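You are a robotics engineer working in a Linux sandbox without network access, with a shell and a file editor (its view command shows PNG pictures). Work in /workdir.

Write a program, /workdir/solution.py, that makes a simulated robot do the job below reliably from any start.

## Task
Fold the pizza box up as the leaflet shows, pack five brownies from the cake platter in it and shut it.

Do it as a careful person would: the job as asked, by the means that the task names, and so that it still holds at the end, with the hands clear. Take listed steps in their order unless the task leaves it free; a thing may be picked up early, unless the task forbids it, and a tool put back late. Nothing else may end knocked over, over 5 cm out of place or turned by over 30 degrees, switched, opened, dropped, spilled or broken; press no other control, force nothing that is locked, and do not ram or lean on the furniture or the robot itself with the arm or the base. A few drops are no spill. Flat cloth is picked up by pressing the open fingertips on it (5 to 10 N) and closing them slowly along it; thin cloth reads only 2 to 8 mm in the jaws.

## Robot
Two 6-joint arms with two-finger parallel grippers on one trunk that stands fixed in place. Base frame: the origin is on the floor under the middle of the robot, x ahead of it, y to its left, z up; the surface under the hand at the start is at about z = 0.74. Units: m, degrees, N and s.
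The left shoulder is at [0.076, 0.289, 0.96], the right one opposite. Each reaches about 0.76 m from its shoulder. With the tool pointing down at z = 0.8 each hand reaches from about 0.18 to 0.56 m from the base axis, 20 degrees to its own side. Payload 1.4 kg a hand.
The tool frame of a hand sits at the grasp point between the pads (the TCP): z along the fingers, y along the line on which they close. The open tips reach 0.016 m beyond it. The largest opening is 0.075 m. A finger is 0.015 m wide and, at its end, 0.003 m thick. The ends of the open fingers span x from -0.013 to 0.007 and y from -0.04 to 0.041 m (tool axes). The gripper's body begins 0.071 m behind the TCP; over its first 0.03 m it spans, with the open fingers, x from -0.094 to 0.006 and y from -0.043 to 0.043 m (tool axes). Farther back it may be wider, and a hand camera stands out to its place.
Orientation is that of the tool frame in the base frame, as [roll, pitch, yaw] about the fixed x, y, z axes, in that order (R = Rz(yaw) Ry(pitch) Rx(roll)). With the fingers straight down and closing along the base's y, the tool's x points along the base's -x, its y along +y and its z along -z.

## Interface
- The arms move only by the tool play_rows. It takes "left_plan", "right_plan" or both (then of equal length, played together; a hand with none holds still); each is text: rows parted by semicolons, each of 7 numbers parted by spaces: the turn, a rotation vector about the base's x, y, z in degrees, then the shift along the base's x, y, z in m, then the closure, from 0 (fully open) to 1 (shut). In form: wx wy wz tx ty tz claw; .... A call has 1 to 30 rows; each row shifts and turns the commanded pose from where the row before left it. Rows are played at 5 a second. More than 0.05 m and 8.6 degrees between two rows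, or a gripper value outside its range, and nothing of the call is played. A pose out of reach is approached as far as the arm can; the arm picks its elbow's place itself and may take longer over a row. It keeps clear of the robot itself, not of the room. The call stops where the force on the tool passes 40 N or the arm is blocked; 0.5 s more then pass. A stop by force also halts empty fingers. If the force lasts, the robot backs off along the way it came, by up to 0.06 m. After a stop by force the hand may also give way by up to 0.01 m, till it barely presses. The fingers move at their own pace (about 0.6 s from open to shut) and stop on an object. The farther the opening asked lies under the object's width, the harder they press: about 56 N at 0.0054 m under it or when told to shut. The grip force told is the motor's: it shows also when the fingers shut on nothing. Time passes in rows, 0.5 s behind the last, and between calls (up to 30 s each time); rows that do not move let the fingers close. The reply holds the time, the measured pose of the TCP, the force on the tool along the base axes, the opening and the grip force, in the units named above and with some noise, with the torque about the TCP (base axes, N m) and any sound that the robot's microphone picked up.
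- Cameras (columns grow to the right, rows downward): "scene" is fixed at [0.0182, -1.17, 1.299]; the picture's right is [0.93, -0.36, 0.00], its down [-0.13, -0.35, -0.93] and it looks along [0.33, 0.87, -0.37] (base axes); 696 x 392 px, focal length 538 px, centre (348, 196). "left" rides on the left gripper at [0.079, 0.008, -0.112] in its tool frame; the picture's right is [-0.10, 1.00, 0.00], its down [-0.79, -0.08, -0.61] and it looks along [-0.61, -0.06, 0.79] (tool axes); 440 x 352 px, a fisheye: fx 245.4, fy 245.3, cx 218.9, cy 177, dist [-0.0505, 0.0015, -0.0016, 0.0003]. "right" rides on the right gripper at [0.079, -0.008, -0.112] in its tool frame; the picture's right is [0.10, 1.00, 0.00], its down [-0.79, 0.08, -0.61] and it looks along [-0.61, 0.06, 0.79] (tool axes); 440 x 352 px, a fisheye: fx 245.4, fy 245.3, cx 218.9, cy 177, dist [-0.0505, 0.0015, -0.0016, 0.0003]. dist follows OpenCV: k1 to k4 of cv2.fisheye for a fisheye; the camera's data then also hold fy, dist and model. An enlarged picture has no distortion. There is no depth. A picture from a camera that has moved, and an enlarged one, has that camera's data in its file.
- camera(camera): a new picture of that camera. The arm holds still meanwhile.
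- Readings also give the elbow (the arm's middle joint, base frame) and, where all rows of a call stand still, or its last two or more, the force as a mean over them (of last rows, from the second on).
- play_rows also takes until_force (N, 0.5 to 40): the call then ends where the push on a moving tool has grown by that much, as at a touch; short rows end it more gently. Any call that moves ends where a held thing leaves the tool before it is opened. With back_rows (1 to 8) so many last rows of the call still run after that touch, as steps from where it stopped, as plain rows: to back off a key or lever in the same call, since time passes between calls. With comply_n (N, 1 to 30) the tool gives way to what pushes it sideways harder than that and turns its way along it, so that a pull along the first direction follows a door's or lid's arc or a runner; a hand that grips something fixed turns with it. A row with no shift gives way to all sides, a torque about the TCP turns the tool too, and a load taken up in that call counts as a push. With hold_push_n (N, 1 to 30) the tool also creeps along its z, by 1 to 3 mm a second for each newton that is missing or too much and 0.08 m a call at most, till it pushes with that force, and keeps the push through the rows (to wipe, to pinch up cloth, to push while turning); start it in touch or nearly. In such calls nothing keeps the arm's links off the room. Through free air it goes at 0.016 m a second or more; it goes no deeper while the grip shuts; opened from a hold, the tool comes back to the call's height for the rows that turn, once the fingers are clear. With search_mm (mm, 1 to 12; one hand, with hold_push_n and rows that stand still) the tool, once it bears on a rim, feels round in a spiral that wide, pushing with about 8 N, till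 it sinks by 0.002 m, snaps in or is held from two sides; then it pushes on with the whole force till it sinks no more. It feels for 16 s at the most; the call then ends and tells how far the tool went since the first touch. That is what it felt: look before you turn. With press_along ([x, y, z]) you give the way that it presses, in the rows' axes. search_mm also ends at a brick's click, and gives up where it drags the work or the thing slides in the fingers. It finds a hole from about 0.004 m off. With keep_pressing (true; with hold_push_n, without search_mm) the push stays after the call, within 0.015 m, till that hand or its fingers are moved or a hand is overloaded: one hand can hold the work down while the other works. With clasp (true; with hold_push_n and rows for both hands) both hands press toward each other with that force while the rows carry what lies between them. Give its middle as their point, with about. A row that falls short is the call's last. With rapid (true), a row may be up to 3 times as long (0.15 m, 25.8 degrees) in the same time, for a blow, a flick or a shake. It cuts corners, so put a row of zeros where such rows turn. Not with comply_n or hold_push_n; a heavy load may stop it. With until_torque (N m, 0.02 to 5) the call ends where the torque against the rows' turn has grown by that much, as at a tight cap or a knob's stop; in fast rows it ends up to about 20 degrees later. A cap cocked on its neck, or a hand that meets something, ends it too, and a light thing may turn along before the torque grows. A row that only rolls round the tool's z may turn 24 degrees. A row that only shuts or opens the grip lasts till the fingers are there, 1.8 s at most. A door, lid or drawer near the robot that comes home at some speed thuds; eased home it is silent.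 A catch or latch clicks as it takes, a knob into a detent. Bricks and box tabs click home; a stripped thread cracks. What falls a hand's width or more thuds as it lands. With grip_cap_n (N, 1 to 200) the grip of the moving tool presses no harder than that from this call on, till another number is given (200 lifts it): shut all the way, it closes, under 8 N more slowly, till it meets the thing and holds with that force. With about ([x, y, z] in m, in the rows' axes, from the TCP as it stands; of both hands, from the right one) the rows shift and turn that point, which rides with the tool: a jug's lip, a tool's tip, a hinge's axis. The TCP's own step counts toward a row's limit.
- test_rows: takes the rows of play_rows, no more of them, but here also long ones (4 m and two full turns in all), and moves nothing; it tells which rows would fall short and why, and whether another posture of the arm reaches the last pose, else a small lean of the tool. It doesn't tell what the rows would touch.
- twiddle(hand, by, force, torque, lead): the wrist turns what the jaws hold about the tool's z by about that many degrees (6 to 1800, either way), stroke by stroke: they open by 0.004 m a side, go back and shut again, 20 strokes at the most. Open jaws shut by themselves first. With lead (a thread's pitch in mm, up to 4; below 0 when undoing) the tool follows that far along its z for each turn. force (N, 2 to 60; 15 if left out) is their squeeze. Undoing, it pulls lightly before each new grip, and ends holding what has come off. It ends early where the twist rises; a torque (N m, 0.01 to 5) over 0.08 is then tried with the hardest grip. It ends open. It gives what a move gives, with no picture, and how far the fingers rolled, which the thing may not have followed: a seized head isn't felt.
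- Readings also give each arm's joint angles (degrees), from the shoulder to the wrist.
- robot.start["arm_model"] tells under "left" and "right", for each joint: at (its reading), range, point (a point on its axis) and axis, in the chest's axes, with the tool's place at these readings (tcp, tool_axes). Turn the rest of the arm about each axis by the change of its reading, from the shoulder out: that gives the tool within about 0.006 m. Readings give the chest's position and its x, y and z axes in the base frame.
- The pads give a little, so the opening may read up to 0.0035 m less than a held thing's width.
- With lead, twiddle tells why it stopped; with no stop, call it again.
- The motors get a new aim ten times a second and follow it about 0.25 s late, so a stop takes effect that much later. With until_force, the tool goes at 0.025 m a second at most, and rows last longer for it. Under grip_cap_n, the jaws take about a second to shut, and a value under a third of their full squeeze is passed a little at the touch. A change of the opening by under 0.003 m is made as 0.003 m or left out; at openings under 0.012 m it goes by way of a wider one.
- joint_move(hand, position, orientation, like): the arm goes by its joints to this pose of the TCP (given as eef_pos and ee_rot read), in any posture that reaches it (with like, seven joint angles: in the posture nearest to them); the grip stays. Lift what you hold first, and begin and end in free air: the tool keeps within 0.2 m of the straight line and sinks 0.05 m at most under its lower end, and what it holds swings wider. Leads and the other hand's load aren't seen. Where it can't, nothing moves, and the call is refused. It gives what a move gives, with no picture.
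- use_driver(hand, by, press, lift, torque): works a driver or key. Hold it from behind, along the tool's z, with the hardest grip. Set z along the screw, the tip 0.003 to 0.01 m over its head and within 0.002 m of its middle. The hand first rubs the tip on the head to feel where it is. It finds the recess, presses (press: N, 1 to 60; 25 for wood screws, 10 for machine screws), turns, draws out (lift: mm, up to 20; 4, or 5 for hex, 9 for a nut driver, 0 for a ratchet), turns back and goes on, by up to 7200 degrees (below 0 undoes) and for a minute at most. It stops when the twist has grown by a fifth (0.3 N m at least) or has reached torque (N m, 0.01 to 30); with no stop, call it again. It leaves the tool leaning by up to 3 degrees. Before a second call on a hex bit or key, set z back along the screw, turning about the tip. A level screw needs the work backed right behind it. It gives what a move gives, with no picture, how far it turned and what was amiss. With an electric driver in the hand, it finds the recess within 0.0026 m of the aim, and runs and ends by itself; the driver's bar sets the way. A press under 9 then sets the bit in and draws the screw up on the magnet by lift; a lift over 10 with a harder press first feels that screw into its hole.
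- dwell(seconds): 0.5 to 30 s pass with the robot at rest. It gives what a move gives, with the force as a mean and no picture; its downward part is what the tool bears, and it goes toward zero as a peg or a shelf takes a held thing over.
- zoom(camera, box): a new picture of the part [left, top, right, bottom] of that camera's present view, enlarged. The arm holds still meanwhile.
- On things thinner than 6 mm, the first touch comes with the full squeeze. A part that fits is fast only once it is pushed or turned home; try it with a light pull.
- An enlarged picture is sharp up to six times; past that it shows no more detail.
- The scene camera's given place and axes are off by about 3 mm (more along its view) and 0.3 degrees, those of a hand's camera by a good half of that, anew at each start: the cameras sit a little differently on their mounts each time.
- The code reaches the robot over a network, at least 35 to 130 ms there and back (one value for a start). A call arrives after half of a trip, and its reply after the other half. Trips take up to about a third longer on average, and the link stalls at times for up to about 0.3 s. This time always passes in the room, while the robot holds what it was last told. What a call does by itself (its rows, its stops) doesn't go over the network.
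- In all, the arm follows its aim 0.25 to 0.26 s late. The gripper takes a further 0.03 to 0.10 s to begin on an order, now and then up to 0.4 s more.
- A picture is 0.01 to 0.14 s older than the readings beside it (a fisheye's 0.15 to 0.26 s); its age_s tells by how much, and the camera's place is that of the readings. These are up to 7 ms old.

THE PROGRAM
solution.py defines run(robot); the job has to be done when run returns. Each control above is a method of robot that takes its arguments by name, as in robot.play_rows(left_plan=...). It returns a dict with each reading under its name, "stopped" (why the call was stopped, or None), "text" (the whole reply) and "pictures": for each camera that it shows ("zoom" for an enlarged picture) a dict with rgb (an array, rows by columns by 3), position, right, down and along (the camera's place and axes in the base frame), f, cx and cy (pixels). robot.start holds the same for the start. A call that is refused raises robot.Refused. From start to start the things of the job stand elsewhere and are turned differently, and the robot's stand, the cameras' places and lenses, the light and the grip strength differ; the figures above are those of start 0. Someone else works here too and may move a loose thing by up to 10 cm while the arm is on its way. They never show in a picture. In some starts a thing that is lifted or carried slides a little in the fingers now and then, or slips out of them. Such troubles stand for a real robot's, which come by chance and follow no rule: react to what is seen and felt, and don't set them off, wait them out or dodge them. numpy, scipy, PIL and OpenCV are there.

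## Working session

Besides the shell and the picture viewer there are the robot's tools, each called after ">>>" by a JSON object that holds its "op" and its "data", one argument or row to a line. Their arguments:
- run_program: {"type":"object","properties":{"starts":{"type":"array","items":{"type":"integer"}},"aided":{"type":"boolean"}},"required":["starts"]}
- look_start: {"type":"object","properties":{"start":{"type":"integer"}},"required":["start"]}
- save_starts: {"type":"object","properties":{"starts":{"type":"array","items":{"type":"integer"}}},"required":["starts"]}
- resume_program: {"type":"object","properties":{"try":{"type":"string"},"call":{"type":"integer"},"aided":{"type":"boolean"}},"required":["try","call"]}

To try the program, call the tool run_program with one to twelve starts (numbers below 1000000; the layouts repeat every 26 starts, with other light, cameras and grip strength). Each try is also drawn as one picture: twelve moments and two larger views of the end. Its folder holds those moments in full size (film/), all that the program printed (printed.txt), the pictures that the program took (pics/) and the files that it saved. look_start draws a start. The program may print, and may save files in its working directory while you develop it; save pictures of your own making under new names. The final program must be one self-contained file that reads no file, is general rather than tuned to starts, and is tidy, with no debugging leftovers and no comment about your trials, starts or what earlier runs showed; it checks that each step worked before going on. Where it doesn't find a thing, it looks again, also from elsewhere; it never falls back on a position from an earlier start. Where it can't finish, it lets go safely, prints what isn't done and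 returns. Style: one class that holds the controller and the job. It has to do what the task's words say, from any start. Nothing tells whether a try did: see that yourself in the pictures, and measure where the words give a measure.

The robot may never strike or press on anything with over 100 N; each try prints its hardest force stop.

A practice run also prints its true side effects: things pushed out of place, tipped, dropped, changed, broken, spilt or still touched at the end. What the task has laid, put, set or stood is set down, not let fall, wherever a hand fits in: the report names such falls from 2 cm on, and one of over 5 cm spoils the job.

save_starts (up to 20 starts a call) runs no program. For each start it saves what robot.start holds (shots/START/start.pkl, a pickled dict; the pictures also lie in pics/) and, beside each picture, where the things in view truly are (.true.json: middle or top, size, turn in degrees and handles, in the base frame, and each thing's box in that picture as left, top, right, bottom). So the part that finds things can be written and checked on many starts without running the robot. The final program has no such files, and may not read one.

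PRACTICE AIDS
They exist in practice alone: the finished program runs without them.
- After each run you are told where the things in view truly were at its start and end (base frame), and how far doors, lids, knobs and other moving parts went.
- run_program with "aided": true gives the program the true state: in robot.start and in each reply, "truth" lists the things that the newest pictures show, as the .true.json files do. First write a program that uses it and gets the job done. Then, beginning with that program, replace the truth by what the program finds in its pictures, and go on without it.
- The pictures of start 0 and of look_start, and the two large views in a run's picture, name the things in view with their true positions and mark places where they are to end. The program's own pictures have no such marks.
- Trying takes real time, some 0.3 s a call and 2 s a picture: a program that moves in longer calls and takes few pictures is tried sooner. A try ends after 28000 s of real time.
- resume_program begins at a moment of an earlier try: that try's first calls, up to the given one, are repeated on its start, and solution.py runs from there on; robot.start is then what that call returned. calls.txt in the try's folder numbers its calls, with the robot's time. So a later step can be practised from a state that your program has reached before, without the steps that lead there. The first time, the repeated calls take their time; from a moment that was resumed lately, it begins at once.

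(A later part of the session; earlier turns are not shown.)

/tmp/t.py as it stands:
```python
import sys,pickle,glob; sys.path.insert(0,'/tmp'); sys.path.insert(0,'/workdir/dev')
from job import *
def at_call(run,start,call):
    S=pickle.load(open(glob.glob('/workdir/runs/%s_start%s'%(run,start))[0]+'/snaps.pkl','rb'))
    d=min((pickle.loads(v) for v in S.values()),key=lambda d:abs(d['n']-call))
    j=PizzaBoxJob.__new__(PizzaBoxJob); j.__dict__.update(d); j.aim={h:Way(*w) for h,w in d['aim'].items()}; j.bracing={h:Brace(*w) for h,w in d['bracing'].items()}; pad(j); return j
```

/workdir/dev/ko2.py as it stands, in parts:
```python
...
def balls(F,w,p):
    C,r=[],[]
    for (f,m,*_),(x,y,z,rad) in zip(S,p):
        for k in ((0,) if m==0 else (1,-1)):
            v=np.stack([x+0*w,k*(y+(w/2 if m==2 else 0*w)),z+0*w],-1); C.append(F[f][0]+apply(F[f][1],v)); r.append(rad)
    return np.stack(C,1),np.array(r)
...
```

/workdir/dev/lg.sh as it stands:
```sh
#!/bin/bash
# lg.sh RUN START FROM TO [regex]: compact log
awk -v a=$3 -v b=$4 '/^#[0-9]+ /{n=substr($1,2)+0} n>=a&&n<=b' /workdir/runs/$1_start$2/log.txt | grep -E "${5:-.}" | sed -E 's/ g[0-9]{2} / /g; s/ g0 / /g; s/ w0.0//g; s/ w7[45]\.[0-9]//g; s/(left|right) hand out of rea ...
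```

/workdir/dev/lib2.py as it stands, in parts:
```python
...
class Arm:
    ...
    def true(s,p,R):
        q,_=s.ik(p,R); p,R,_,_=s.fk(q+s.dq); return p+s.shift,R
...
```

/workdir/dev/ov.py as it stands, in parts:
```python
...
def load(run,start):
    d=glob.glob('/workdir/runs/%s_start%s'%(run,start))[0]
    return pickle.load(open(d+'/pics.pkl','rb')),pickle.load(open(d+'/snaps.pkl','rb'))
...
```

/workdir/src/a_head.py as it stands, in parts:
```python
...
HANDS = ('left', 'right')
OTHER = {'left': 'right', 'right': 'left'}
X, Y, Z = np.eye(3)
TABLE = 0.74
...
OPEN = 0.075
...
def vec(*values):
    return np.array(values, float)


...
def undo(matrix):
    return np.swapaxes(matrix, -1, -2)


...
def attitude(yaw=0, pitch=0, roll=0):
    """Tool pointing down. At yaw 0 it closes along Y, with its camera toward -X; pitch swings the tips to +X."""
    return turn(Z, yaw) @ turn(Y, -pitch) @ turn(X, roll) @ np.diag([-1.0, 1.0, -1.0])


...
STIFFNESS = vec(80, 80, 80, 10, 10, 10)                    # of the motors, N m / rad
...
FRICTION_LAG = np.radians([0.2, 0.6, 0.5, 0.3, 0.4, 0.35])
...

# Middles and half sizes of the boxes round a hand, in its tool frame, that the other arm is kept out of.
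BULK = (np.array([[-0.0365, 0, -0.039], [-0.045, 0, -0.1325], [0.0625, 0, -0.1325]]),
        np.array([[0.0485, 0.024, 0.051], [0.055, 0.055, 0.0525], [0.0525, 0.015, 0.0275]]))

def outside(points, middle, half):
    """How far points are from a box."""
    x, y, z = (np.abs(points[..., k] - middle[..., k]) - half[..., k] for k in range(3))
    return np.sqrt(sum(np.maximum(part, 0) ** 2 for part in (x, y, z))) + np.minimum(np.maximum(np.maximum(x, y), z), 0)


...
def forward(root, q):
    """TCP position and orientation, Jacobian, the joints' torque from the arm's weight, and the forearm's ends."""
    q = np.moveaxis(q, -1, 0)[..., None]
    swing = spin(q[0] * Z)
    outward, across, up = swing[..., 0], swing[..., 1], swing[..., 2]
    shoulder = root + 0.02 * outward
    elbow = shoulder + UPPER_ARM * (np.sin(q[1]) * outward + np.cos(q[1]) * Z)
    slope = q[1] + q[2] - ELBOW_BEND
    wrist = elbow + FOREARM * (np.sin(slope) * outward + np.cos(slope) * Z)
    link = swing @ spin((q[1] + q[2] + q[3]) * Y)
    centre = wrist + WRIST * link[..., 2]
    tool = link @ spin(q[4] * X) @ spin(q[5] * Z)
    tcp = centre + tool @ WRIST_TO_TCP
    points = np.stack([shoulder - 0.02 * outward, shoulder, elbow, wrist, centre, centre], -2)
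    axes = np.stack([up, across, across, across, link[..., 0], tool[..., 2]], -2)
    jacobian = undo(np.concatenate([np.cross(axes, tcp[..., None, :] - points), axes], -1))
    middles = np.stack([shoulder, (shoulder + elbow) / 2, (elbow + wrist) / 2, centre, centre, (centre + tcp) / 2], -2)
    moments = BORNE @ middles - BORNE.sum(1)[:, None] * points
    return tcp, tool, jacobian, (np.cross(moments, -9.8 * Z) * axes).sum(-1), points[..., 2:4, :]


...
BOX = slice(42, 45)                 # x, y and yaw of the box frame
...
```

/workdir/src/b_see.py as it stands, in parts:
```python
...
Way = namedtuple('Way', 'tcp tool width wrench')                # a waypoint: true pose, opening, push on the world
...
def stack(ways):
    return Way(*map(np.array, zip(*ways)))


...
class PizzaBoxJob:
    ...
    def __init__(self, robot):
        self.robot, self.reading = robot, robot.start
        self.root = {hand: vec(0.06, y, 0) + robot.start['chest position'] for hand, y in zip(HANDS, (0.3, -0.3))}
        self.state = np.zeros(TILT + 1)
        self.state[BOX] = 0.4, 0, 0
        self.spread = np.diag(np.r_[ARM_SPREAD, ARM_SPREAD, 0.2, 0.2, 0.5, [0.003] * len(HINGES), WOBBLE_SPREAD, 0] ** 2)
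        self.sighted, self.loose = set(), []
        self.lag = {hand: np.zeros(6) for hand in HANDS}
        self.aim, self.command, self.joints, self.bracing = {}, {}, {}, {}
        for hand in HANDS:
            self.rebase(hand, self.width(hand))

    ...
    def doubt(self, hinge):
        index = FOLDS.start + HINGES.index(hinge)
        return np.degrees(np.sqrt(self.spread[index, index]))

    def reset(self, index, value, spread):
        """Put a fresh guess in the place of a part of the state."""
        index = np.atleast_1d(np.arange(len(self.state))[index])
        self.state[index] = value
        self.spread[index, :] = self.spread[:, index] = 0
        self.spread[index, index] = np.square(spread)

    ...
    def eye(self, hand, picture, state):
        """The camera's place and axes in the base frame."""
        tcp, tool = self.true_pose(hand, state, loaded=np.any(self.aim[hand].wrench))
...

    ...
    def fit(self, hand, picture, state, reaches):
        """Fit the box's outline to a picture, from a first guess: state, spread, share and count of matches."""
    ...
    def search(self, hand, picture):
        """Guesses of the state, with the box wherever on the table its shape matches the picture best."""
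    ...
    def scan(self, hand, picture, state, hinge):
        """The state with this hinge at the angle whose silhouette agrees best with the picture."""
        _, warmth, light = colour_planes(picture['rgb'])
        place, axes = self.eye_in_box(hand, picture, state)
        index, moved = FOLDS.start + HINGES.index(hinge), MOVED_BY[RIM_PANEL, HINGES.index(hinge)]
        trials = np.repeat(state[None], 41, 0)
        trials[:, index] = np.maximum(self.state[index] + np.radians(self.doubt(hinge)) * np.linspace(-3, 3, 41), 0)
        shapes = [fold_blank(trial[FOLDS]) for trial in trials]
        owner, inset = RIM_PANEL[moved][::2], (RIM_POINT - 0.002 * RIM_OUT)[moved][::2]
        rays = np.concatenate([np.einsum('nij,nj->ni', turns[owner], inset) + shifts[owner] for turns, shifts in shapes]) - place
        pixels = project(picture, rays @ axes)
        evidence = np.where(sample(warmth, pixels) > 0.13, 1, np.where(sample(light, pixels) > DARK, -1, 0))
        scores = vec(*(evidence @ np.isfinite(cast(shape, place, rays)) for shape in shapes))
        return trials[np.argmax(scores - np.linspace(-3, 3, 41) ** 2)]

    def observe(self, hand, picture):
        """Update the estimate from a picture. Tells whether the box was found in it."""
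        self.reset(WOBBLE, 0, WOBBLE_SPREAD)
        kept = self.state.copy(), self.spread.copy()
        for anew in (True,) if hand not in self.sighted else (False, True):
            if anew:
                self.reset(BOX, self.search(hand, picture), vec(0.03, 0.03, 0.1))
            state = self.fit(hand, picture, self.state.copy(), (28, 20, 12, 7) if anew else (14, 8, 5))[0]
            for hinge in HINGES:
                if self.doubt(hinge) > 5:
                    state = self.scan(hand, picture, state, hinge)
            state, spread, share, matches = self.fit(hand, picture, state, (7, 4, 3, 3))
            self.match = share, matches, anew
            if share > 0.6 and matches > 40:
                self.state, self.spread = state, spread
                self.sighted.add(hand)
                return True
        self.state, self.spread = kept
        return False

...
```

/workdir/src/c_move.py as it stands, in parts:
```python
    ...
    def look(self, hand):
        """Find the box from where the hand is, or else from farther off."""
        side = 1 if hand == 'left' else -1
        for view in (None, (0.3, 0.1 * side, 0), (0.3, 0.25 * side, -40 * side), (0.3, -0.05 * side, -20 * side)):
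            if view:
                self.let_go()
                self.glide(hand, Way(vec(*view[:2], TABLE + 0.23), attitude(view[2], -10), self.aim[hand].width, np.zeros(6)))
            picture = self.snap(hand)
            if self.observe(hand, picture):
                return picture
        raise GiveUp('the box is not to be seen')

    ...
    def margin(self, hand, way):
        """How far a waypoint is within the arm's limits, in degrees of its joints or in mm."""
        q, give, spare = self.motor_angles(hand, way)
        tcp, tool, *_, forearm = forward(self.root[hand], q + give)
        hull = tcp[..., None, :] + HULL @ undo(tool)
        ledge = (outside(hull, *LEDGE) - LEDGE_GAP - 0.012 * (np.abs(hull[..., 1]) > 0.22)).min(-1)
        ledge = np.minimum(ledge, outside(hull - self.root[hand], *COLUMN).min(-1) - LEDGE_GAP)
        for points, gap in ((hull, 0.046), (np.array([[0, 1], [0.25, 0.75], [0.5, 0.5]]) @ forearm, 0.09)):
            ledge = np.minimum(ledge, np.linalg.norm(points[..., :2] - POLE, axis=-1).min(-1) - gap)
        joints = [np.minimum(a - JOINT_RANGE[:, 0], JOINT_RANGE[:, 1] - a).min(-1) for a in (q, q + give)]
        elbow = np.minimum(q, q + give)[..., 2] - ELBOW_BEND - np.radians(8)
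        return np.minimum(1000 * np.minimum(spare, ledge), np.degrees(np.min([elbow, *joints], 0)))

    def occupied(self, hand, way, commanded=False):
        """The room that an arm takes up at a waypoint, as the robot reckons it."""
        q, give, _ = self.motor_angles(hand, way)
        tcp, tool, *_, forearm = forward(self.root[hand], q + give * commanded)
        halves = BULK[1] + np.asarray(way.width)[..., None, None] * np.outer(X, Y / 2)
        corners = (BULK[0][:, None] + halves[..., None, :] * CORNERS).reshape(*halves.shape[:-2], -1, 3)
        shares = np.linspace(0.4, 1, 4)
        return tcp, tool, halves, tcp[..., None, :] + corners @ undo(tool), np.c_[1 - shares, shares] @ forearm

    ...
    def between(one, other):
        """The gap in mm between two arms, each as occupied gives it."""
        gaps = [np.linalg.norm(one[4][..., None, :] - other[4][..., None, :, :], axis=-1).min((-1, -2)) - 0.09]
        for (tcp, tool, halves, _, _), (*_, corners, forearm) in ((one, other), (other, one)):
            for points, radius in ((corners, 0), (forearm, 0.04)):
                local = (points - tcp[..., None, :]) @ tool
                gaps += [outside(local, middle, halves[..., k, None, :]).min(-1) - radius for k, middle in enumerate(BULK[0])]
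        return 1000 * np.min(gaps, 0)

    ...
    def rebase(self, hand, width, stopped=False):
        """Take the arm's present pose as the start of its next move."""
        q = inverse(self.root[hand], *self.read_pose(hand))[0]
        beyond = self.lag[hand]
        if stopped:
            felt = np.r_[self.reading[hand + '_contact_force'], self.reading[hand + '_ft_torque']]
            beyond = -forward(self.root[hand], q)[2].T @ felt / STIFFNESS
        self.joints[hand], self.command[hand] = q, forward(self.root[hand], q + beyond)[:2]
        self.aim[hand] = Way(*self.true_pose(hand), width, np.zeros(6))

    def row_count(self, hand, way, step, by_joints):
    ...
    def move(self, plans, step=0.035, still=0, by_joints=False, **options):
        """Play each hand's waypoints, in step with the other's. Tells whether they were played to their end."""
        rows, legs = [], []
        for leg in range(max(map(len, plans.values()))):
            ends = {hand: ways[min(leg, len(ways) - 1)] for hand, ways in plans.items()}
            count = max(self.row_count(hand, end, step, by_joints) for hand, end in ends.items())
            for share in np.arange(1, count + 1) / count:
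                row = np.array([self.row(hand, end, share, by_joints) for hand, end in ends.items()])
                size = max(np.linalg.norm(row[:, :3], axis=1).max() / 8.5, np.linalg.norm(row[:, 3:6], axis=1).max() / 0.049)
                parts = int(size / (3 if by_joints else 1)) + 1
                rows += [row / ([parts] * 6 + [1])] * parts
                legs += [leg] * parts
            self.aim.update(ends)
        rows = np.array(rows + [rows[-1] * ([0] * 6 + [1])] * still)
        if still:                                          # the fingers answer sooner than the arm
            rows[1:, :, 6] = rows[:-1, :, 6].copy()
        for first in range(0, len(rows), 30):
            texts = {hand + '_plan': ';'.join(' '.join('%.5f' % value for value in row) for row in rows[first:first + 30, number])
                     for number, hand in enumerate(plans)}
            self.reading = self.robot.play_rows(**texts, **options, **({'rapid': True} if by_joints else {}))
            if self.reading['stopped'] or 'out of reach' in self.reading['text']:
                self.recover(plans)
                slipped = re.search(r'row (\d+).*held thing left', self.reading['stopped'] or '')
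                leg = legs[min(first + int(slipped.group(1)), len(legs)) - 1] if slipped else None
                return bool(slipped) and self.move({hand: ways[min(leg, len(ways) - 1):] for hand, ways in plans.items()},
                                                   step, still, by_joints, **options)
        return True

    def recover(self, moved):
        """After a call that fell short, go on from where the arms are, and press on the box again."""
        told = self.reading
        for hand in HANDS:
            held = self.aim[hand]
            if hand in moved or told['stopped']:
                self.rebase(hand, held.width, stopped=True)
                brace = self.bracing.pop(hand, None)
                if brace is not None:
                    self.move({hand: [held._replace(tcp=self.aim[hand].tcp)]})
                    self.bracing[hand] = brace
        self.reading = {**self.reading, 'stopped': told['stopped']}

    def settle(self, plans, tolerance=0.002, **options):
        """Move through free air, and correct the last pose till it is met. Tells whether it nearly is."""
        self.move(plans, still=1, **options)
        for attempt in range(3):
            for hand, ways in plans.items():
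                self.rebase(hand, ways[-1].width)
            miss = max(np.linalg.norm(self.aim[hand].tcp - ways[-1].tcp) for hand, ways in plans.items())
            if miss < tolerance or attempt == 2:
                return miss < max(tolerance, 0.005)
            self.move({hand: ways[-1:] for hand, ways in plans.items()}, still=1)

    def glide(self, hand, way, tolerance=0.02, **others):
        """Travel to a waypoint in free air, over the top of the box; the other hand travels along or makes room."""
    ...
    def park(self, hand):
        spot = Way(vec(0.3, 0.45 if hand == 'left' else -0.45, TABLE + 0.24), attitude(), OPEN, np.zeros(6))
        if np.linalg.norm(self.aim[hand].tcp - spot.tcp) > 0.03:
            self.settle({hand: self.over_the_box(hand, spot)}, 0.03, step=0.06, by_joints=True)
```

```bash
cd /workdir; for r in 046 047 048; do echo "== $r"; awk '/^def main/{f=1} f' runs/${r}_start1/solution.py | tail -n +7 | cut -c1-210; done; echo == 040; grep -n -A28 "def wall_way\|def roll_phases" runs/040_start1/solution.py | cut -d- -f2- | cut -c1-200 | head -48; W=150 dev/lg.sh 048 1 227 250
```

```text
== 046
def truth(j,*names,sp=1.5):
    for h in names or HINGES: j.expect(h,j.robot.ang.get(h,0),sp)
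def steps(j):
    truth(j)
    inner=partial(j.wall_way,-1); outer=partial(j.wall_way,1)
    def phases():
        return [[outer(175, 70, 48, 75), outer(158, 12, 48, 75)],
                [outer(141, 14, 48, 75, 0.5, 0.5), outer(134, 27, 48, 75, 1.5, 1.8), outer(121, 37, 52, 75, 3, 1.5), outer(110, 43, 58, 75, 3.5, 0.5)],
                [outer(110, 43, 58, 53, 3.3), inner(74, 80, 48, 54, 2.5, -1), inner(65, 60, 27, 56, 0, -5)],
                [inner(66, 38, 12, 42, -1.5, -5), inner(78, 24, 3, 28, 0, -3), inner(88, 20, 0, 16, 0, -2), inner(93, 19, 0, 10, 0, -2, 10)],
                [inner(85, 18, 0, 27), inner(85, 100, 0, 27)]]
    j.arrange([Choice(0, 'left', phases)], list(product((0, -0.03), (-0.05, -0.07, -0.085))), 18, 'front wall')
    above, rise, over, down, away = phases()
    def go(tag,ways,**k):
        j.move({'left':ways},**{'step':0.008,'still':1,**k}); t=j.reading['text']
        z=j.in_box('left',TIP-j.width('left')/2*Y)[0]*1e3; j.say(tag,'inner',z[1:].round(),[l for l in t.split('\n') if l[:4] not in ('left','righ','ches','time')][:3]); return z[2]
    j.settle({'left':above},0.003)
    go('rise',rise)
    for w in over: z=go('over',[w])
    for k in range(8):
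        z=go('press',[inner(63,min(z,56),20,52,-0.5,-min(10+4*k,22))],still=4)
        if z<42: break
    for w in down[1 if z<38 else 0:-1]: go('down',[w])
    go('home',down[-1:],still=4,grip_cap_n=200)
    j.settle({'left': away}, 0.03); j.mark('rolled')
    truth(j); j.observe('left',j.snap('left')); j.let_go(); j.observe('right',j.snap('right'))
def run(robot): main(robot,steps,'040')
== 047
def truth(j,*names,sp=1.5):
    for h in names or HINGES: j.expect(h,j.robot.ang.get(h,0),sp)
def steps(j):
    inner=partial(j.wall_way,-1); outer=partial(j.wall_way,1)
    def go(tag,ways,**k):
        j.move({'left':ways},**{'step':0.008,'still':2,**k}); t=j.reading['text']; j.say(tag,[l for l in t.split('\n') if l[:4] not in ('left','righ','ches','time')][:3])
        return 'lick' in t
    ok=(go('A',[inner(93,19,0,10,0,-2,10)],still=15) or go('B',[inner(93,19,7,10,0,-2,10)],still=6) or go('B2',[inner(93,19,0,10,0,-2,10)],still=6)
      or go('C',[outer(103,19,0,17,0,-1),outer(103,8,0,17,0,-4)]) or go('C2',[outer(103,8,0,10,0,-3,10)],still=10)
      or go('D',[outer(103,8,0,13,0,-3)],still=5) or go('D2',[outer(103,8,0,10,0,-3,10)],still=10)
      or go('E',[outer(103,8,0,10,0,-15,10)],still=10,grip_cap_n=15) or go('F',[outer(103,25,0,10,0,0,10)],still=10,grip_cap_n=200))
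    j.settle({'left': [inner(85, 18, 0, 27), inner(85, 100, 0, 27)]}, 0.03); j.mark('rolled')
    truth(j); j.observe('left',j.snap('left')); j.let_go(); j.observe('right',j.snap('right'))
def run(robot): main(robot,steps,'046')
== 048
def truth(j,*names,sp=1.5):
    for h in names or HINGES: j.expect(h,j.robot.ang.get(h,0),sp)
def steps(j):
    def go(tag,ways,**k):
        j.move({'left':ways},**{'step':0.008,'still':2,**k}); t=j.reading['text']; j.say(tag,[l for l in t.split('\n') if l[:4] not in ('left','righ','ches','time')][:3], {k:v for k,v in j.reading.items() if 'o
        return 'lick' in t
    truth(j)
    j.park('right')
    j.glide('left', j.way(vec(-0.02,0.02,0.045),attitude(90),OPEN)); j.robot.dwell(seconds=8); j.observe('left',j.snap('left'))
    j.robot.zoom(camera='left',box=[110,60,330,236])
    top=lambda z,F=0: j.way(vec(-0.016,0.096,z),attitude(-90),0,force=-F*Z)
    j.glide('left',top(0.075),0.003)
    go('touch',[top(0.06),top(0.055,3)])
    for F in (10,18,27): go('press',[top(0.054,F)],still=8)
    j.settle({'left':[top(0.056,5),top(0.07),top(0.12)]},0.03); j.mark('pressed')
    j.glide('left', j.way(vec(-0.02,0.02,0.045),attitude(90),OPEN)); j.observe('left',j.snap('left'))
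    j.robot.zoom(camera='left',box=[110,60,330,236])
def run(robot): main(robot,steps,'047')
== 040
1056:    def roll_phases(self, pitch):
        """Waypoints to get under the inner wall, to bring it over the ears and down, to squeeze it home and to let go."""
        def at(y, z, lean, width, push=0, lift=0, squeeze=0):
            return self.way(vec(-8, y, z) / 1000, turn(X, -lean) @ attitude(0, pitch), (width - squeeze) / 1000,
                            vec(-0.001, -width / 2000, TIP[2]), vec(0, -push, lift))

        return [[at(222, 60, 40, 0), at(220, 10, 40, 0)],
                [at(218, 3, 40, 0), at(218, 3, 40, 0, 0, -2), at(217, 3, 40, 0, 0, -2), at(214, 3, 40, 0, 1, -1), at(201, 5, 40, 0, 2.5),
                 at(197, 30, 20, 0, 2.5), at(186, 54, -5, 0, 2, -0.5), at(161, 75, -20, 0, 1.6, -1), at(132, 82, -24, 0, 1.3, -1),
                 at(112, 78, -24, 0, 1.2, -1.3), at(101, 74, -15, 0, 1.2, -1.8), at(94, 68, 5, 30, 1.1, -2.2), at(92, 66, 22, 58, 1, -2.4),
                 at(91, 66, 42, 56, 1, -2.4)],
                [at(77, 62, 34, 50, 1, -2.4), at(69, 47, 21, 46, 1.2, -2.4)],
                [at(73, 31, 7, 36, 1.6, -1.9), at(83, 20, 0, 23, 2, -1), at(89, 18, 0, 15, 2.3, -0.5)],
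                [at(93, 18, 0, 10, 2.5, -2, 10)],
                [at(85, 18, 0, 27), at(85, 100, 0, 27)]]

    def lift_inner_wall(self):
        choice = self.arrange([Choice(0, 'left', partial(self.pinch_phases, 'inner wall', -0.022, attitude()))])
        self.pinch('left', choice.phases())

    def roll_front_wall(self):
        choices = [Choice(0.2 * pitch, 'left', partial(self.roll_phases, pitch)) for pitch in (0, 10)]
        above, under, over, down, home, away = self.arrange(
            choices, list(product((0, -0.03), (-0.05, -0.07, -0.085))), 18, 'front wall').phases()
        if self.settle({'left': above}, 0.002):
            for part in (under[:6],under[6:8], under[8:10], under[10:12], under[12:], *([w] for w in over + down)):
                self.move({'left': part}, step=0.012)
            self.move({'left': home}, still=4, grip_cap_n=200)
        self.settle({'left': away}, 0.03)
#228 park B373,-2,0.0 WT=72 IW=107 FW=90 nFE=90 nS=88 fS=88 nBE=71 fBE=78 |r -51,-449,225 F2,-1,0 
#229 steps |l -20,25,85 w62.9 F2,-1,0 OOR 6 0.003
#230 steps |l -20,25,83 F1,-1,1 OOR 6 0.018
#231 steps |l -20,25,83 F0,-1,1 OOR 6 0.018
#233 steps SEE l ok 0.92 121 est 359,-3,-0.6 FW~90(90)±1 WT~72(72)±1 IW~107(107)±2 fS~87(88)±1 fFE~89(90)±1 fBE~78(78)±1 nS~88(88)±1 nFE~90(90)±2 nBE~
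#235 steps |l -12,95,83 F-0,1,0 
#236 steps |l -17,100,73 F2,-0,-0 
#237 steps |l -16,96,76 F1,-1,0 
#238 go WT=76 IW=104 |l -18,95,56 F-0,1,4 
touch [] {}
#239 go WT=80 IW=99 |l -18,93,56 F-0,-0,13 heard: click, click
press ['heard: click, click'] {}
#240 go WT=83 IW=96 |l -17,93,55 F0,-0,18 
press [] {}
#241 go WT=89 IW=90 |l -19,94,53 F0,1,27 
press [] {}
#242 steps |l -16,93,119 F-1,-0,-0 
MARK pressed #242 IW=90 WT=89 FW=89 fFE=90 nFE=90 nBE=71 fBE=78 fS=89 nS=89
#243 steps |l -29,24,86 w64.0 F-2,1,1 OOR 6 0.003
#244 steps |l -27,25,86 F-1,0,-0 OOR 6 0.019
#245 steps |l -25,24,85 F-0,-1,0 OOR 6 0.02
#246 steps SEE l ok 0.89 127 est 360,-3,-0.6 FW~91(89)±1 WT~72(89)±1 IW~107(90)±2 fS~88(89)±1 fFE~89(90)±1 fBE~79(78)±1 nS~88(89)±1 nFE~89(90)±1 nBE~7
MARK end #247 IW=90 WT=89 FW=89 fFE=90 nFE=90 nBE=71 fBE=78 fS=89 nS=89
```

```bash
cd /workdir; for r in 050 051 052 053; do echo "== $r"; awk '/^def main/{f=1} f' runs/${r}_start1/solution.py | tail -n +9 | cut -c1-230; done;  W=140 dev/lg.sh 050 1 247 292
```

```text
== 050
def need(j,h,lo):
    j.mark(h)
    if j.robot.ang.get(h,0)<lo and not os.path.exists('/tmp/dry/on'): raise GiveUp(h)
def steps(j):
    truth(j)
    j.carry_box(vec(0.365,0.08,0))
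    for e in ('far','near'): j.squeeze(e+' back ear',0); j.mark(e)
    j.observe('right',j.snap('right')); need(j,'near back ear',82)
    j.raise_lid(); j.mark('raised')
    if j.robot.ang['lid']>22: raise GiveUp('lid')
    for h,a,b in (('far wing',50,60),('near wing',32,60),('flap',25,80)):
        j.twist(h,a); j.squeeze(h,b); j.observe('right',j.snap('right')); j.mark(h)
def run(robot): main(robot,steps,'048')
== 051
def steps(j):
    j.expect('back wall',26,8); j.expect('lid',-1,2)
    j.settle({'right':[Way(vec(0.36,-0.2,1.06),j.aim['right'].tool,OPEN,np.zeros(6))]},0.03,step=0.05)
    j.present(0.35,0.31,-21,15)
    j.twist('far wing',28,168); j.mark('far')
    j.twist('near wing',28,168); j.mark('near')
    j.settle({'right':[Way(vec(0.2,-0.02,1.08),attitude(roll=35),OPEN,np.zeros(6)), Way(vec(0.33,-0.24,1.06),attitude(roll=45),OPEN,np.zeros(6))]},0.03,step=0.05)
    j.observe('right',j.snap('right')); j.mark('wings')
    j.present(0.355,0.14,8,6)
    j.twist('flap',20,122); j.mark('flap')
    j.squeeze('flap',60); j.observe('right',j.snap('right')); j.mark('squeezed')
def run(robot): main(robot,steps,'050')
== 052
    if j.robot.ang.get(h,0)<lo and not os.path.exists('/tmp/dry/on'): raise GiveUp(h)
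def away(j,y=-0.24): j.settle({'right':[Way(vec(0.33,y,1.06),attitude(roll=45),OPEN,np.zeros(6))]},0.03,step=0.05)
def steps(j):
    j.expect('back wall',26,7.9); j.expect('lid',-1,2)
    j.settle({'right':[Way(vec(0.36,-0.2,1.06),j.aim['right'].tool,OPEN,np.zeros(6))]},0.03,step=0.05)
    j.present(0.355,0.3,-22,14)
    j.twist('far wing',28,168); j.mark('far')
    j.settle({'right':[lifted(j.aim['right'],0.02)._replace(tcp=vec(0.29,-0.08,1.05))]},0.03,step=0.05)
    j.present(0.355,0.25,-10,13)
    j.twist('near wing',30,168); need(j,'near wing',70)
    away(j)
    j.present(0.355,0.14,8,6)
    j.twist('flap',20,123); j.mark('flap')
    j.squeeze('flap',60); need(j,'flap',85)
    j.settle({'right':[Way(vec(0.36,-0.33,1.0),attitude(roll=55),0,np.zeros(6))]},0.03,step=0.05)
    j.present(0.355,0.12,0,0)
    j.bracing.clear(); j.settle({'left':[j.wall_grip(),j.wall_grip(17,0.04),j.wall_grip(100,0.04)]},0.03,step=0.02)
    j.expect('back wall',24,7); j.observe('right',j.snap('right')); j.mark('ready')
    j.shut(); j.mark('shut'); j.observe('right',j.snap('right')); j.robot.dwell(seconds=10); j.observe('right',j.snap('right'))
def run(robot): main(robot,steps,'050')
== 053
def place(s,*a):
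    brs(s); s.say('place',a); _pl(s,*a); brs(s)
Dev.place=place
_sp=Dev.spot_brownie
def sp(s,*a):
    r=_sp(s,*a); s.say('spot',r and (r[0]*1000,r[1],r[2])); s.pics.append(dict(n=s.robot.n,hand=a[0],pic=s.robot.last['pictures'][a[0]] if hasattr(s.robot,'last') else None,aim={})); return r
Dev.spot_brownie=sp
def steps(j):
    j.loose=[]
    j.present(max(0.29,j.platter_edge-0.274),0.12,0,0); j.leave_box()
    j.expect('back wall',24,7)
    j.pack(); j.mark('packed'); brs(j)
    j.shut(); j.mark('shut'); j.observe('right',j.snap('right')); j.robot.dwell(seconds=10); j.observe('right',j.snap('right'))
def run(robot): main(robot,steps,'052')
#248 carry_box B373,-2,0.0 WT=89 IW=90 FW=89 nFE=90 nS=89 fS=89 nBE=71 fBE=78 |l -16,101,100 w45.1 F-1,1,-0 
#249 carry_box SEE l ok 0.92 192 est 359,-2,-0.5 FW~89(89)±1 WT~89(89)±1 IW~90(90)±1 fS~87(89)±1 fFE~90(90)±1 fBE~79(78)±1 nS~90(89)±1 nFE~9
#250 carry_box |l -16,98,66 w45.1 F-0,-1,1 
#251 carry_box |l -16,97,16 w45.1 F-0,0,0 
#252 carry_box B373,1,0.0 IW=92 |l -16,97,14 w8.6 F-0,-0,1 
#253 carry_box B367,5,-1.0 tilt6 BW=-3 |l -19,104,18 w8.6 F0,-0,-0 
#254 carry_box B373,87,0.0 tilt6 |l -18,104,19 w8.6 F2,-1,-2 
#255 carry_box B376,84,0.0 tilt7 |l -17,102,23 w8.6 F-0,0,-2 
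#256 carry_box B380,86,1.0 BW=-0 |l -14,102,13 w8.4 F2,-1,8 
#257 peer |r 109,-114,105 F-1,-1,1 
#258 peer SEE r ok 0.95 174 est 367,85,0.5 FW~89(90)±1 WT~89(89)±2 IW~90(92)±2 fS~87(89)±1 fFE~90(90)±2 fBE~79(78)±2 nS~90(89)±1 nFE~90(90)±
#259 squeeze |r 101,-115,23 F-0,0,-0 
#260 squeeze |r 104,-115,21 F-2,-0,-0 
#261 squeeze B377,87,0.0 FW=90 fBE=170 |r 102,-91,21 w7.3 F-1,-2,0 
#262 squeeze fBE=172 |r 102,-92,18 w4.1 F-1,-2,2 
#263 squeeze fBE=95 |r 77,-87,91 F-2,-2,-0 
MARK far #263 IW=92 WT=89 FW=90 fFE=90 nFE=90 nBE=71 fBE=95 fS=89 nS=89
#264 peer |r -106,-118,103 F2,1,-0 
#265 peer SEE r FAIL 0.42 62 anew est 367,85,0.5 FW~89(90)±1 WT~89(89)±2 IW~90(92)±2 fS~87(89)±1 fFE~90(90)±2 fBE~94(95)±6 nS~90(89)±1 nFE~9
#266 squeeze |r -108,-116,25 F-0,0,2 
#267 squeeze |r -108,-117,25 F-2,-2,2 
#268 squeeze |r -107,-117,24 F-2,-1,2 
#269 squeeze B383,87,2.0 nBE=170 |r -89,-92,18 w8.1 g1 F0,1,0 
#270 squeeze nBE=172 |r -91,-92,17 w5.1 F1,2,1 
#271 squeeze nBE=94 |r -59,-90,87 F0,-0,-1 
MARK near #271 IW=92 WT=89 FW=90 fFE=90 nFE=90 nBE=94 fBE=94 fS=89 nS=89
#272 steps SEE r ok 0.78 128 est 369,87,0.7 FW~88(90)±1 WT~89(89)±2 IW~90(92)±2 fS~87(89)±1 fFE~89(90)±2 fBE~94(94)±6 nS~89(89)±1 nFE~89(90)
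MARK near back ear #272 IW=92 WT=89 FW=90 fFE=90 nFE=90 nBE=94 fBE=94 fS=89 nS=89
#273 raise_lid |r -57,-322,314 F1,0,0 
#274 raise_lid B382,111,1.0 tilt38 IW=93 WT=87 L=-2 |l -16,108,22 w8.6 F-2,0,-0 
#275 raise_lid B383,111,1.0 tilt38 |r -6,-278,268 F-0,-0,2 
#276 raise_lid FL=11 |r -7,-276,265 w2.2 F0,0,-0 
#277 raise_lid B388,88,2.0 tilt2 FL=0 L=14 |l -10,97,13 w8.6 F1,-2,8 |r -7,-313,150 w1.9 F0,0,0 
#278 raise_lid B387,91,2.0 FL=-9 L=9 |r -4,-66,257 w2.2 F0,-3,-0 
#279 raise_lid FL=1 L=1 |r -6,-283,181 w2.2 F1,3,1 
#280 raise_lid L=-1 |r -44,-316,217 F1,1,-1 
MARK raised #280 IW=92 WT=88 FW=90 fFE=90 nFE=90 nBE=94 fBE=94 fS=89 nS=89
#281 peer |r 110,-294,198 w61.8 F-3,0,-0 
#282 peer SEE r ok 0.71 131 est 375,87,1.0 FW~89(90)±2 WT~88(88)±3 IW~91(92)±3 BW~35(0)±3 L~-3(-1)±3 fS~87(89)±1 fFE~89(90)±2 fBE~93(94)±6 n
#283 twist B386,93,2.0 IW=92 WT=88 |r 112,-266,105 w61.8 F2,-0,-1 
#284 twist fW=1 L=-3 |r 112,-268,109 w2.2 F-3,1,-1 
#285 twist fW=110 L=2 |r 84,-223,161 w2.2 F1,1,-0 
#286 twist fW=55 L=-1 |r 102,-305,154 w25.1 F-1,1,0 
#287 peer |r 76,-322,172 F-2,1,0 
#288 peer SEE r ok 0.69 125 est 374,88,1.1 FW~89(90)±2 WT~88(88)±3 IW~91(92)±3 BW~34(0)±3 L~-3(-1)±3 fS~88(89)±1 fFE~88(90)±2 fBE~93(94)±6 f
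#289 squeeze L=-2 |r 74,-258,121 F2,-1,-1 
#290 squeeze |r 71,-257,123 F1,-1,0 
#291 squeeze |r 71,-204,171 w8.1 F2,-1,-0 
#292 squeeze |r 72,-206,171 F1,0,1 
```

```bash
cd /workdir; sed -n '330,333p' runs/053_start1/calls.txt | cut -c1-300; python3 - <<'E'
import json,glob
for n in range(26):
    T=json.load(open(glob.glob('/workdir/shots/%d/**/*scene*.true.json'%n,recursive=True)[0]))['things']
    b=[t for t in T if t['name']=='brownie']; o=sorted(set(t['name'] for t in T if not t['name'].startswith('pizza box') and t['name']!='brownie'))
    print(n,len(b),o if n<3 or len(o)!=2 else '',end='; ')
E
W=140 dev/lg.sh 052 1 300 330 'squeeze|twist'
```

```text
330 585.3 s play_rows
331 585.3 s camera
332 587.5 s play_rows
333 587.6 s camera
0 5 []; 1 5 []; 2 5 []; 3 5 []; 4 5 []; 5 5 []; 6 5 []; 7 5 []; 8 5 []; 9 5 []; 10 5 []; 11 5 []; 12 5 []; 13 5 []; 14 5 []; 15 5 []; 16 5 []; 17 5 []; 18 5 []; 19 5 []; 20 5 []; 21 5 []; 22 5 []; 23 5 []; 24 5 []; 25 5 []; #300 twist B366,252,-10.0 tilt13 nW=157 FL=-26 |r -64,-278,102 w2.7 F-2,-2,2 
#301 twist B368,251,-10.0 tilt13 FL=-11 nW=86 |r -87,-328,177 w24.8 F0,1,0 
#307 twist |r 4,-341,108 w64.8 F1,0,1 
#308 twist B366,144,8.0 tilt5 FL=1 |r 2,-339,104 w1.9 F0,-1,1 
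#309 twist B367,146,9.0 tilt5 FL=122 |r 5,-311,91 w2.2 F-1,0,-0 
#310 twist B367,145,9.0 tilt5 FL=63 |r -31,-325,185 w25.1 F0,-1,-1 
#313 squeeze |r 3,-297,102 F-0,0,1 
#316 squeeze B366,158,9.0 tilt3 FL=171 |r 8,-203,180 w8.1 g2 F3,0,1 
#316 squeeze |r 8,-203,180 w8.1 g2 F3,0,1 
#317 squeeze FL=172 L=4 |r 8,-203,181 w5.7 F1,1,1 
#318 squeeze B364,157,8.0 tilt4 FL=97 L=-7 |r -33,-356,121 F1,0,-0 
```

```bash
cd /workdir; cp -r src dev/old/src10; python3 - <<'E'
import re
def sub(f,a,b,n=1):
    s=open(f).read(); assert s.count(a)>=1,(f,a); assert n==0 or s.count(a)==n,(f,a,s.count(a)); open(f,'w').write(s.replace(a,b))
f='src/a_head.py'
s=open(f).read(); a=s.index("\n# Middles and half sizes of the boxes round a hand"); b=s.index("def outside(")
s=s[:a].rstrip('\n')+'''
# Each arm is kept out of boxes round the other hand (middles and half sizes in its tool frame), and out of balls
# along the other arm (mixtures of its elbow, its two wrist joints and the end of the wrist's motor).
BULK = (np.array([[-0.035, 0, -0.03], [-0.048, 0, -0.092], [0.067, 0, -0.13]]),
        np.array([[0.042, 0.012, 0.045], [0.058, 0.07, 0.012], [0.034, 0.005, 0.023]]))
BALLS = np.array([[0.67, 0.33, 0, 0], [0.44, 0.56, 0, 0], [0.2, 0.8, 0, 0], [0, 1, 0, 0], [0, 0.1, 0.9, 0], [0, 0.1, -0.1, 1]])
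BALL = 0.036


'''+s[b:]; open(f,'w').write(s)
sub(f,"the joints' torque from the arm's weight, and the forearm's ends.","the joints' torque from the arm's weight, and the arm's balls.")
sub(f,"    return tcp, tool, jacobian, (np.cross(moments, -9.8 * Z) * axes).sum(-1), points[..., 2:4, :]",
"    balls = BALLS @ np.stack([elbow, wrist, centre, centre - 0.068 * link[..., 0]], -2)\n    return tcp, tool, jacobian, (np.cross(moments, -9.8 * Z) * axes).sum(-1), balls")
f='src/c_move.py'
sub(f,"        tcp, tool, *_, forearm = forward(self.root[hand], q + give)\n","        tcp, tool, *_, balls = forward(self.root[hand], q + give)\n")
sub(f,"(np.array([[0, 1], [0.25, 0.75], [0.5, 0.5]]) @ forearm, 0.09)","(balls[..., 1:4, :], 0.09)")
sub(f,"        tcp, tool, *_, forearm = forward(self.root[hand], q + give * commanded)","        tcp, tool, *_, balls = forward(self.root[hand], q + give * commanded)")
sub(f,"""        shares = np.linspace(0.4, 1, 4)
        return tcp, tool, halves, tcp[..., None, :] + corners @ undo(tool), np.c_[1 - shares, shares] @ forearm""","        return tcp, tool, halves, tcp[..., None, :] + corners @ undo(tool), balls")
sub(f,".min((-1, -2)) - 0.09]",".min((-1, -2)) - 2 * BALL]")
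sub(f,"(*_, corners, forearm) in","(*_, corners, balls) in")
sub(f,"((corners, 0), (forearm, 0.04))","((corners, 0), (balls, BALL))")
sub(f,'''        beyond = self.lag[hand]
        if stopped:
            felt = np.r_[self.reading[hand + '_contact_force'], self.reading[hand + '_ft_torque']]
            beyond = -forward(self.root[hand], q)[2].T @ felt / STIFFNESS
''','''        felt = np.r_[self.reading[hand + '_contact_force'], self.reading[hand + '_ft_torque']]
        beyond = -forward(self.root[hand], q)[2].T @ felt / STIFFNESS
        if not stopped:                                    # the wrist's share of the reading is too noisy to use
            beyond = self.lag[hand] = np.r_[np.clip(beyond, -FRICTION_LAG, FRICTION_LAG)[:3], self.lag[hand][3:]]
''')
sub(f,"""            if self.reading['stopped'] or 'out of reach'""","""            self.clicks += str(self.reading.get('heard')).count('click')
            if self.reading['stopped'] or 'out of reach'""")
sub(f,"""        self.reading = {**self.reading, 'stopped': told['stopped']}""","""        self.reading = {**self.reading, 'stopped': told['stopped'], 'text': told['text']}""")
sub(f,"""            self.move({hand: ways[-1:] for hand, ways in plans.items()}, still=1)

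""","""            if 'other arm' in self.reading['text']:
                self.give_way([hand for hand in HANDS if hand not in plans and hand not in self.bracing] or list(plans))
            self.move({hand: ways[-1:] for hand, ways in plans.items()}, still=1)

    def give_way(self, hands):
        \"\"\"Move these hands a little up and out to their own sides.\"\"\"
        self.move({hand: [self.aim[hand]._replace(tcp=self.aim[hand].tcp + vec(0, 0.05 * SIDE[hand], 0.02))] for hand in hands})

""")
sub(f,"vec(0.3, 0.45 if hand == 'left' else -0.45, TABLE + 0.24)","vec(0.3, 0.45 * SIDE[hand], TABLE + 0.24)")
sub('src/a_head.py',"X, Y, Z = np.eye(3)","SIDE = {'left': 1, 'right': -1}\nX, Y, Z = np.eye(3)")
f='src/b_see.py'
sub(f,"self.sighted, self.loose = set(), []","self.sighted, self.loose, self.clicks, self.holding = set(), [], 0, False\n        self.table_edge = self.platter_edge = None")
sub(f,"""np.maximum(self.state[index] + np.radians(self.doubt(hinge)) * np.linspace(-3, 3, 41), 0)""","""np.maximum(self.state[index] + np.radians(self.doubt(hinge)) * np.linspace(-3, 3, 41), -0.7 * ('ear' in hinge))""")
sub(f,"""            if anew:
                self.reset(BOX, self.search(hand, picture), vec(0.03, 0.03, 0.1))
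            state = self.fit(hand, picture, self.state.copy(), (28, 20, 12, 7) if anew else (14, 8, 5))[0]
""","""            state = self.state.copy()
            if anew:
                state[BOX] = self.search(hand, picture)
                if hand in self.sighted or not self.sighted or np.linalg.norm((state - self.state)[BOX] * [1, 1, 0.3]) > 0.06:
                    self.reset(BOX, state[BOX], vec(0.03, 0.03, 0.1))
            state = self.fit(hand, picture, state, (28, 20, 12, 7) if anew else (14, 8, 5))[0]
""")
sub(f,"        side = 1 if hand == 'left' else -1\n        for view","        side = SIDE[hand]\n        for view")
E
echo 'def run(robot): pass' > /tmp/e.py; dev/mk.sh /tmp/e.py; cat > /tmp/q.py <<'E'
exec(open('/tmp/t.py').read())
j=at_call('036',1,5); j.state[:42]=0
for x,z,p,yw in ((0.3,.24,-15,0),(0.33,.22,-8,0),(0.3,.22,-6,0),(0.3,.23,-3,0),(.3,.23,-10,0),(.33,.2,-10,0),(.27,.22,-6,0),(.3,.23,-3,-40),(.33,.16,0,-80),(.36,.1,5,35)):
    print(x,z,p,yw,[round(j.margin('left',Way(vec(x,y,TABLE+z),attitude(yw,p),OPEN,np.zeros(6)))) for y in (-0.05,0,0.1,0.2,0.35)])
for x,y,z,T in ((0.33,-0.24,1.06,attitude(roll=45)),(0.33,-0.24,1.06,attitude(roll=45,pitch=15)),(0.33,-0.24,1.06,attitude(-25,roll=60)),(0.33,-0.24,1.06,attitude(-25,roll=75)),(0.36,-0.33,1.0,attitude(-25,roll=70)),(0.36,-0.33,1.0,attitude(-15,roll=60)),(0.33,-0.2,1.08,attitude(-25,roll=70))):
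    print(x,y,z,round(j.margin('right',Way(vec(x,y,z),T,OPEN,np.zeros(6)))))
E
python3 /tmp/q.py;  W=150 dev/lg.sh 036 4 15 130 'PLAN|SLIDE|pinch .*g|pinch .*S=|stroke|felt|MARK|GIVE' | head -24
```

```text
0.3 0.24 -15 0 [-26, -13, -3, -1, 0]
0.33 0.22 -8 0 [-20, -6, 5, 8, 8]
0.3 0.22 -6 0 [-7, 2, 9, 12, 12]
0.3 0.23 -3 0 [-7, 3, 10, 12, 12]
0.3 0.23 -10 0 [-23, -5, 4, 6, 6]
0.33 0.2 -10 0 [-19, -3, 7, 10, 11]
0.27 0.22 -6 0 [-1, 6, 11, 13, 13]
0.3 0.23 -3 -40 [-19, -2, 8, 12, 13]
0.33 0.16 0 -80 [7, 17, 26, 30, 31]
0.36 0.1 5 35 [25, 31, 40, 45, 46]
0.33 -0.24 1.06 -6
0.33 -0.24 1.06 7
0.33 -0.24 1.06 23
0.33 -0.24 1.06 13
0.36 -0.33 1.0 5
0.36 -0.33 1.0 -3
0.33 -0.2 1.08 21
PLAN m-30 place- l far side 0.04 [90. 0. 0.] 168 [-60. 50.] [ -0. 18. -18.]
PLAN m8 place[419. 150. 6.] l far side 0.075 [-90. 0. 0.] 168 [-60. -85.] [0. 0. 0.]
SLIDE to 419,150,6
PLAN m5 place- l far side 0.075 [90. 0. 0.] 168 [-20. -85.] [ 0. 18. 0.]
#37 stroke B382,138,25.0 nBE=1 fBE=1 |l 54,108,1 g1 F4,6,18 |r -31,-102,2 F-3,-1,21 
felt 182.45651845200769
PLAN m-15 place- l far side 0 [90. 0. 0.] 168 [-60. 0.] [-90. 0. 0.]
PLAN m8 place[419. 150. 6.] l far side 0.075 [-90. 0. 0.] 168 [-20. -85.] [ 0. 18. 0.]
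SLIDE to 419,150,6
PLAN m9 place- l far side 0.04 [-90. 0. 0.] 168 [-60. -85.] [ 0. 18. 0.]
#62 stroke B395,153,16.0 fS=148 fFE=-29 fBE=-29 |l 60,53,19 F4,2,26 |r -63,-84,3 F-4,-0,24 
felt 156.16547745171184
MARK far side #65 fS=78 fFE=-13 fBE=-13
PLAN m0 place- l near side 0.04 [-90. 0. 0.] 168 [-20. -85.] [ 0. 30. 0.]
PLAN m13 place[419. 0. -6.] r near side -0.075 [90. 0. 0.] 168 [20. 85.] [ 0. -18. 0.]
SLIDE to 419,0,-6
PLAN m10 place- l near side 0.075 [-90. 0. 0.] 168 [-20. -85.] [ 0. 18. 0.]
#87 stroke B411,34,-2.0 nFE=-70 nBE=-70 nS=160 |l -59,76,17 g1 F-4,-1,26 |r -25,-86,1 F1,0,23 
felt 159.33969048293463
MARK near side #93 nS=81 nBE=-35 nFE=-35 fS=77 fFE=-13 fBE=-13
PLAN m14 place- r far back ear [ 0.1 -0.1 0. ] [-60. 0. -15.] 160 [ 0. 135.] [0. 0. 0.]
PLAN m14 place- r near back ear [-0.1 -0.1 0. ] [60. 0. 0.] 160 [ 0. 135.] [0. 0. 0.]
PLAN m13 place- l far front ear [0.1 0.1 0. ] [ 60. 0. -15.] 160 [ 0. -135.] [0. 0. 0.]
PLAN m14 place- l near front ear [-0.1 0.1 0. ] [-60. 0. 0.] 160 [ 0. -135.] [0. 0. 0.]Traceback (most recent call last):
  File "<stdin>", line 66, in <module>
  File "<stdin>", line 3, in sub
AssertionError: ('src/b_see.py', "        side = 1 if hand == 'left' else -1\n        for view")
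```

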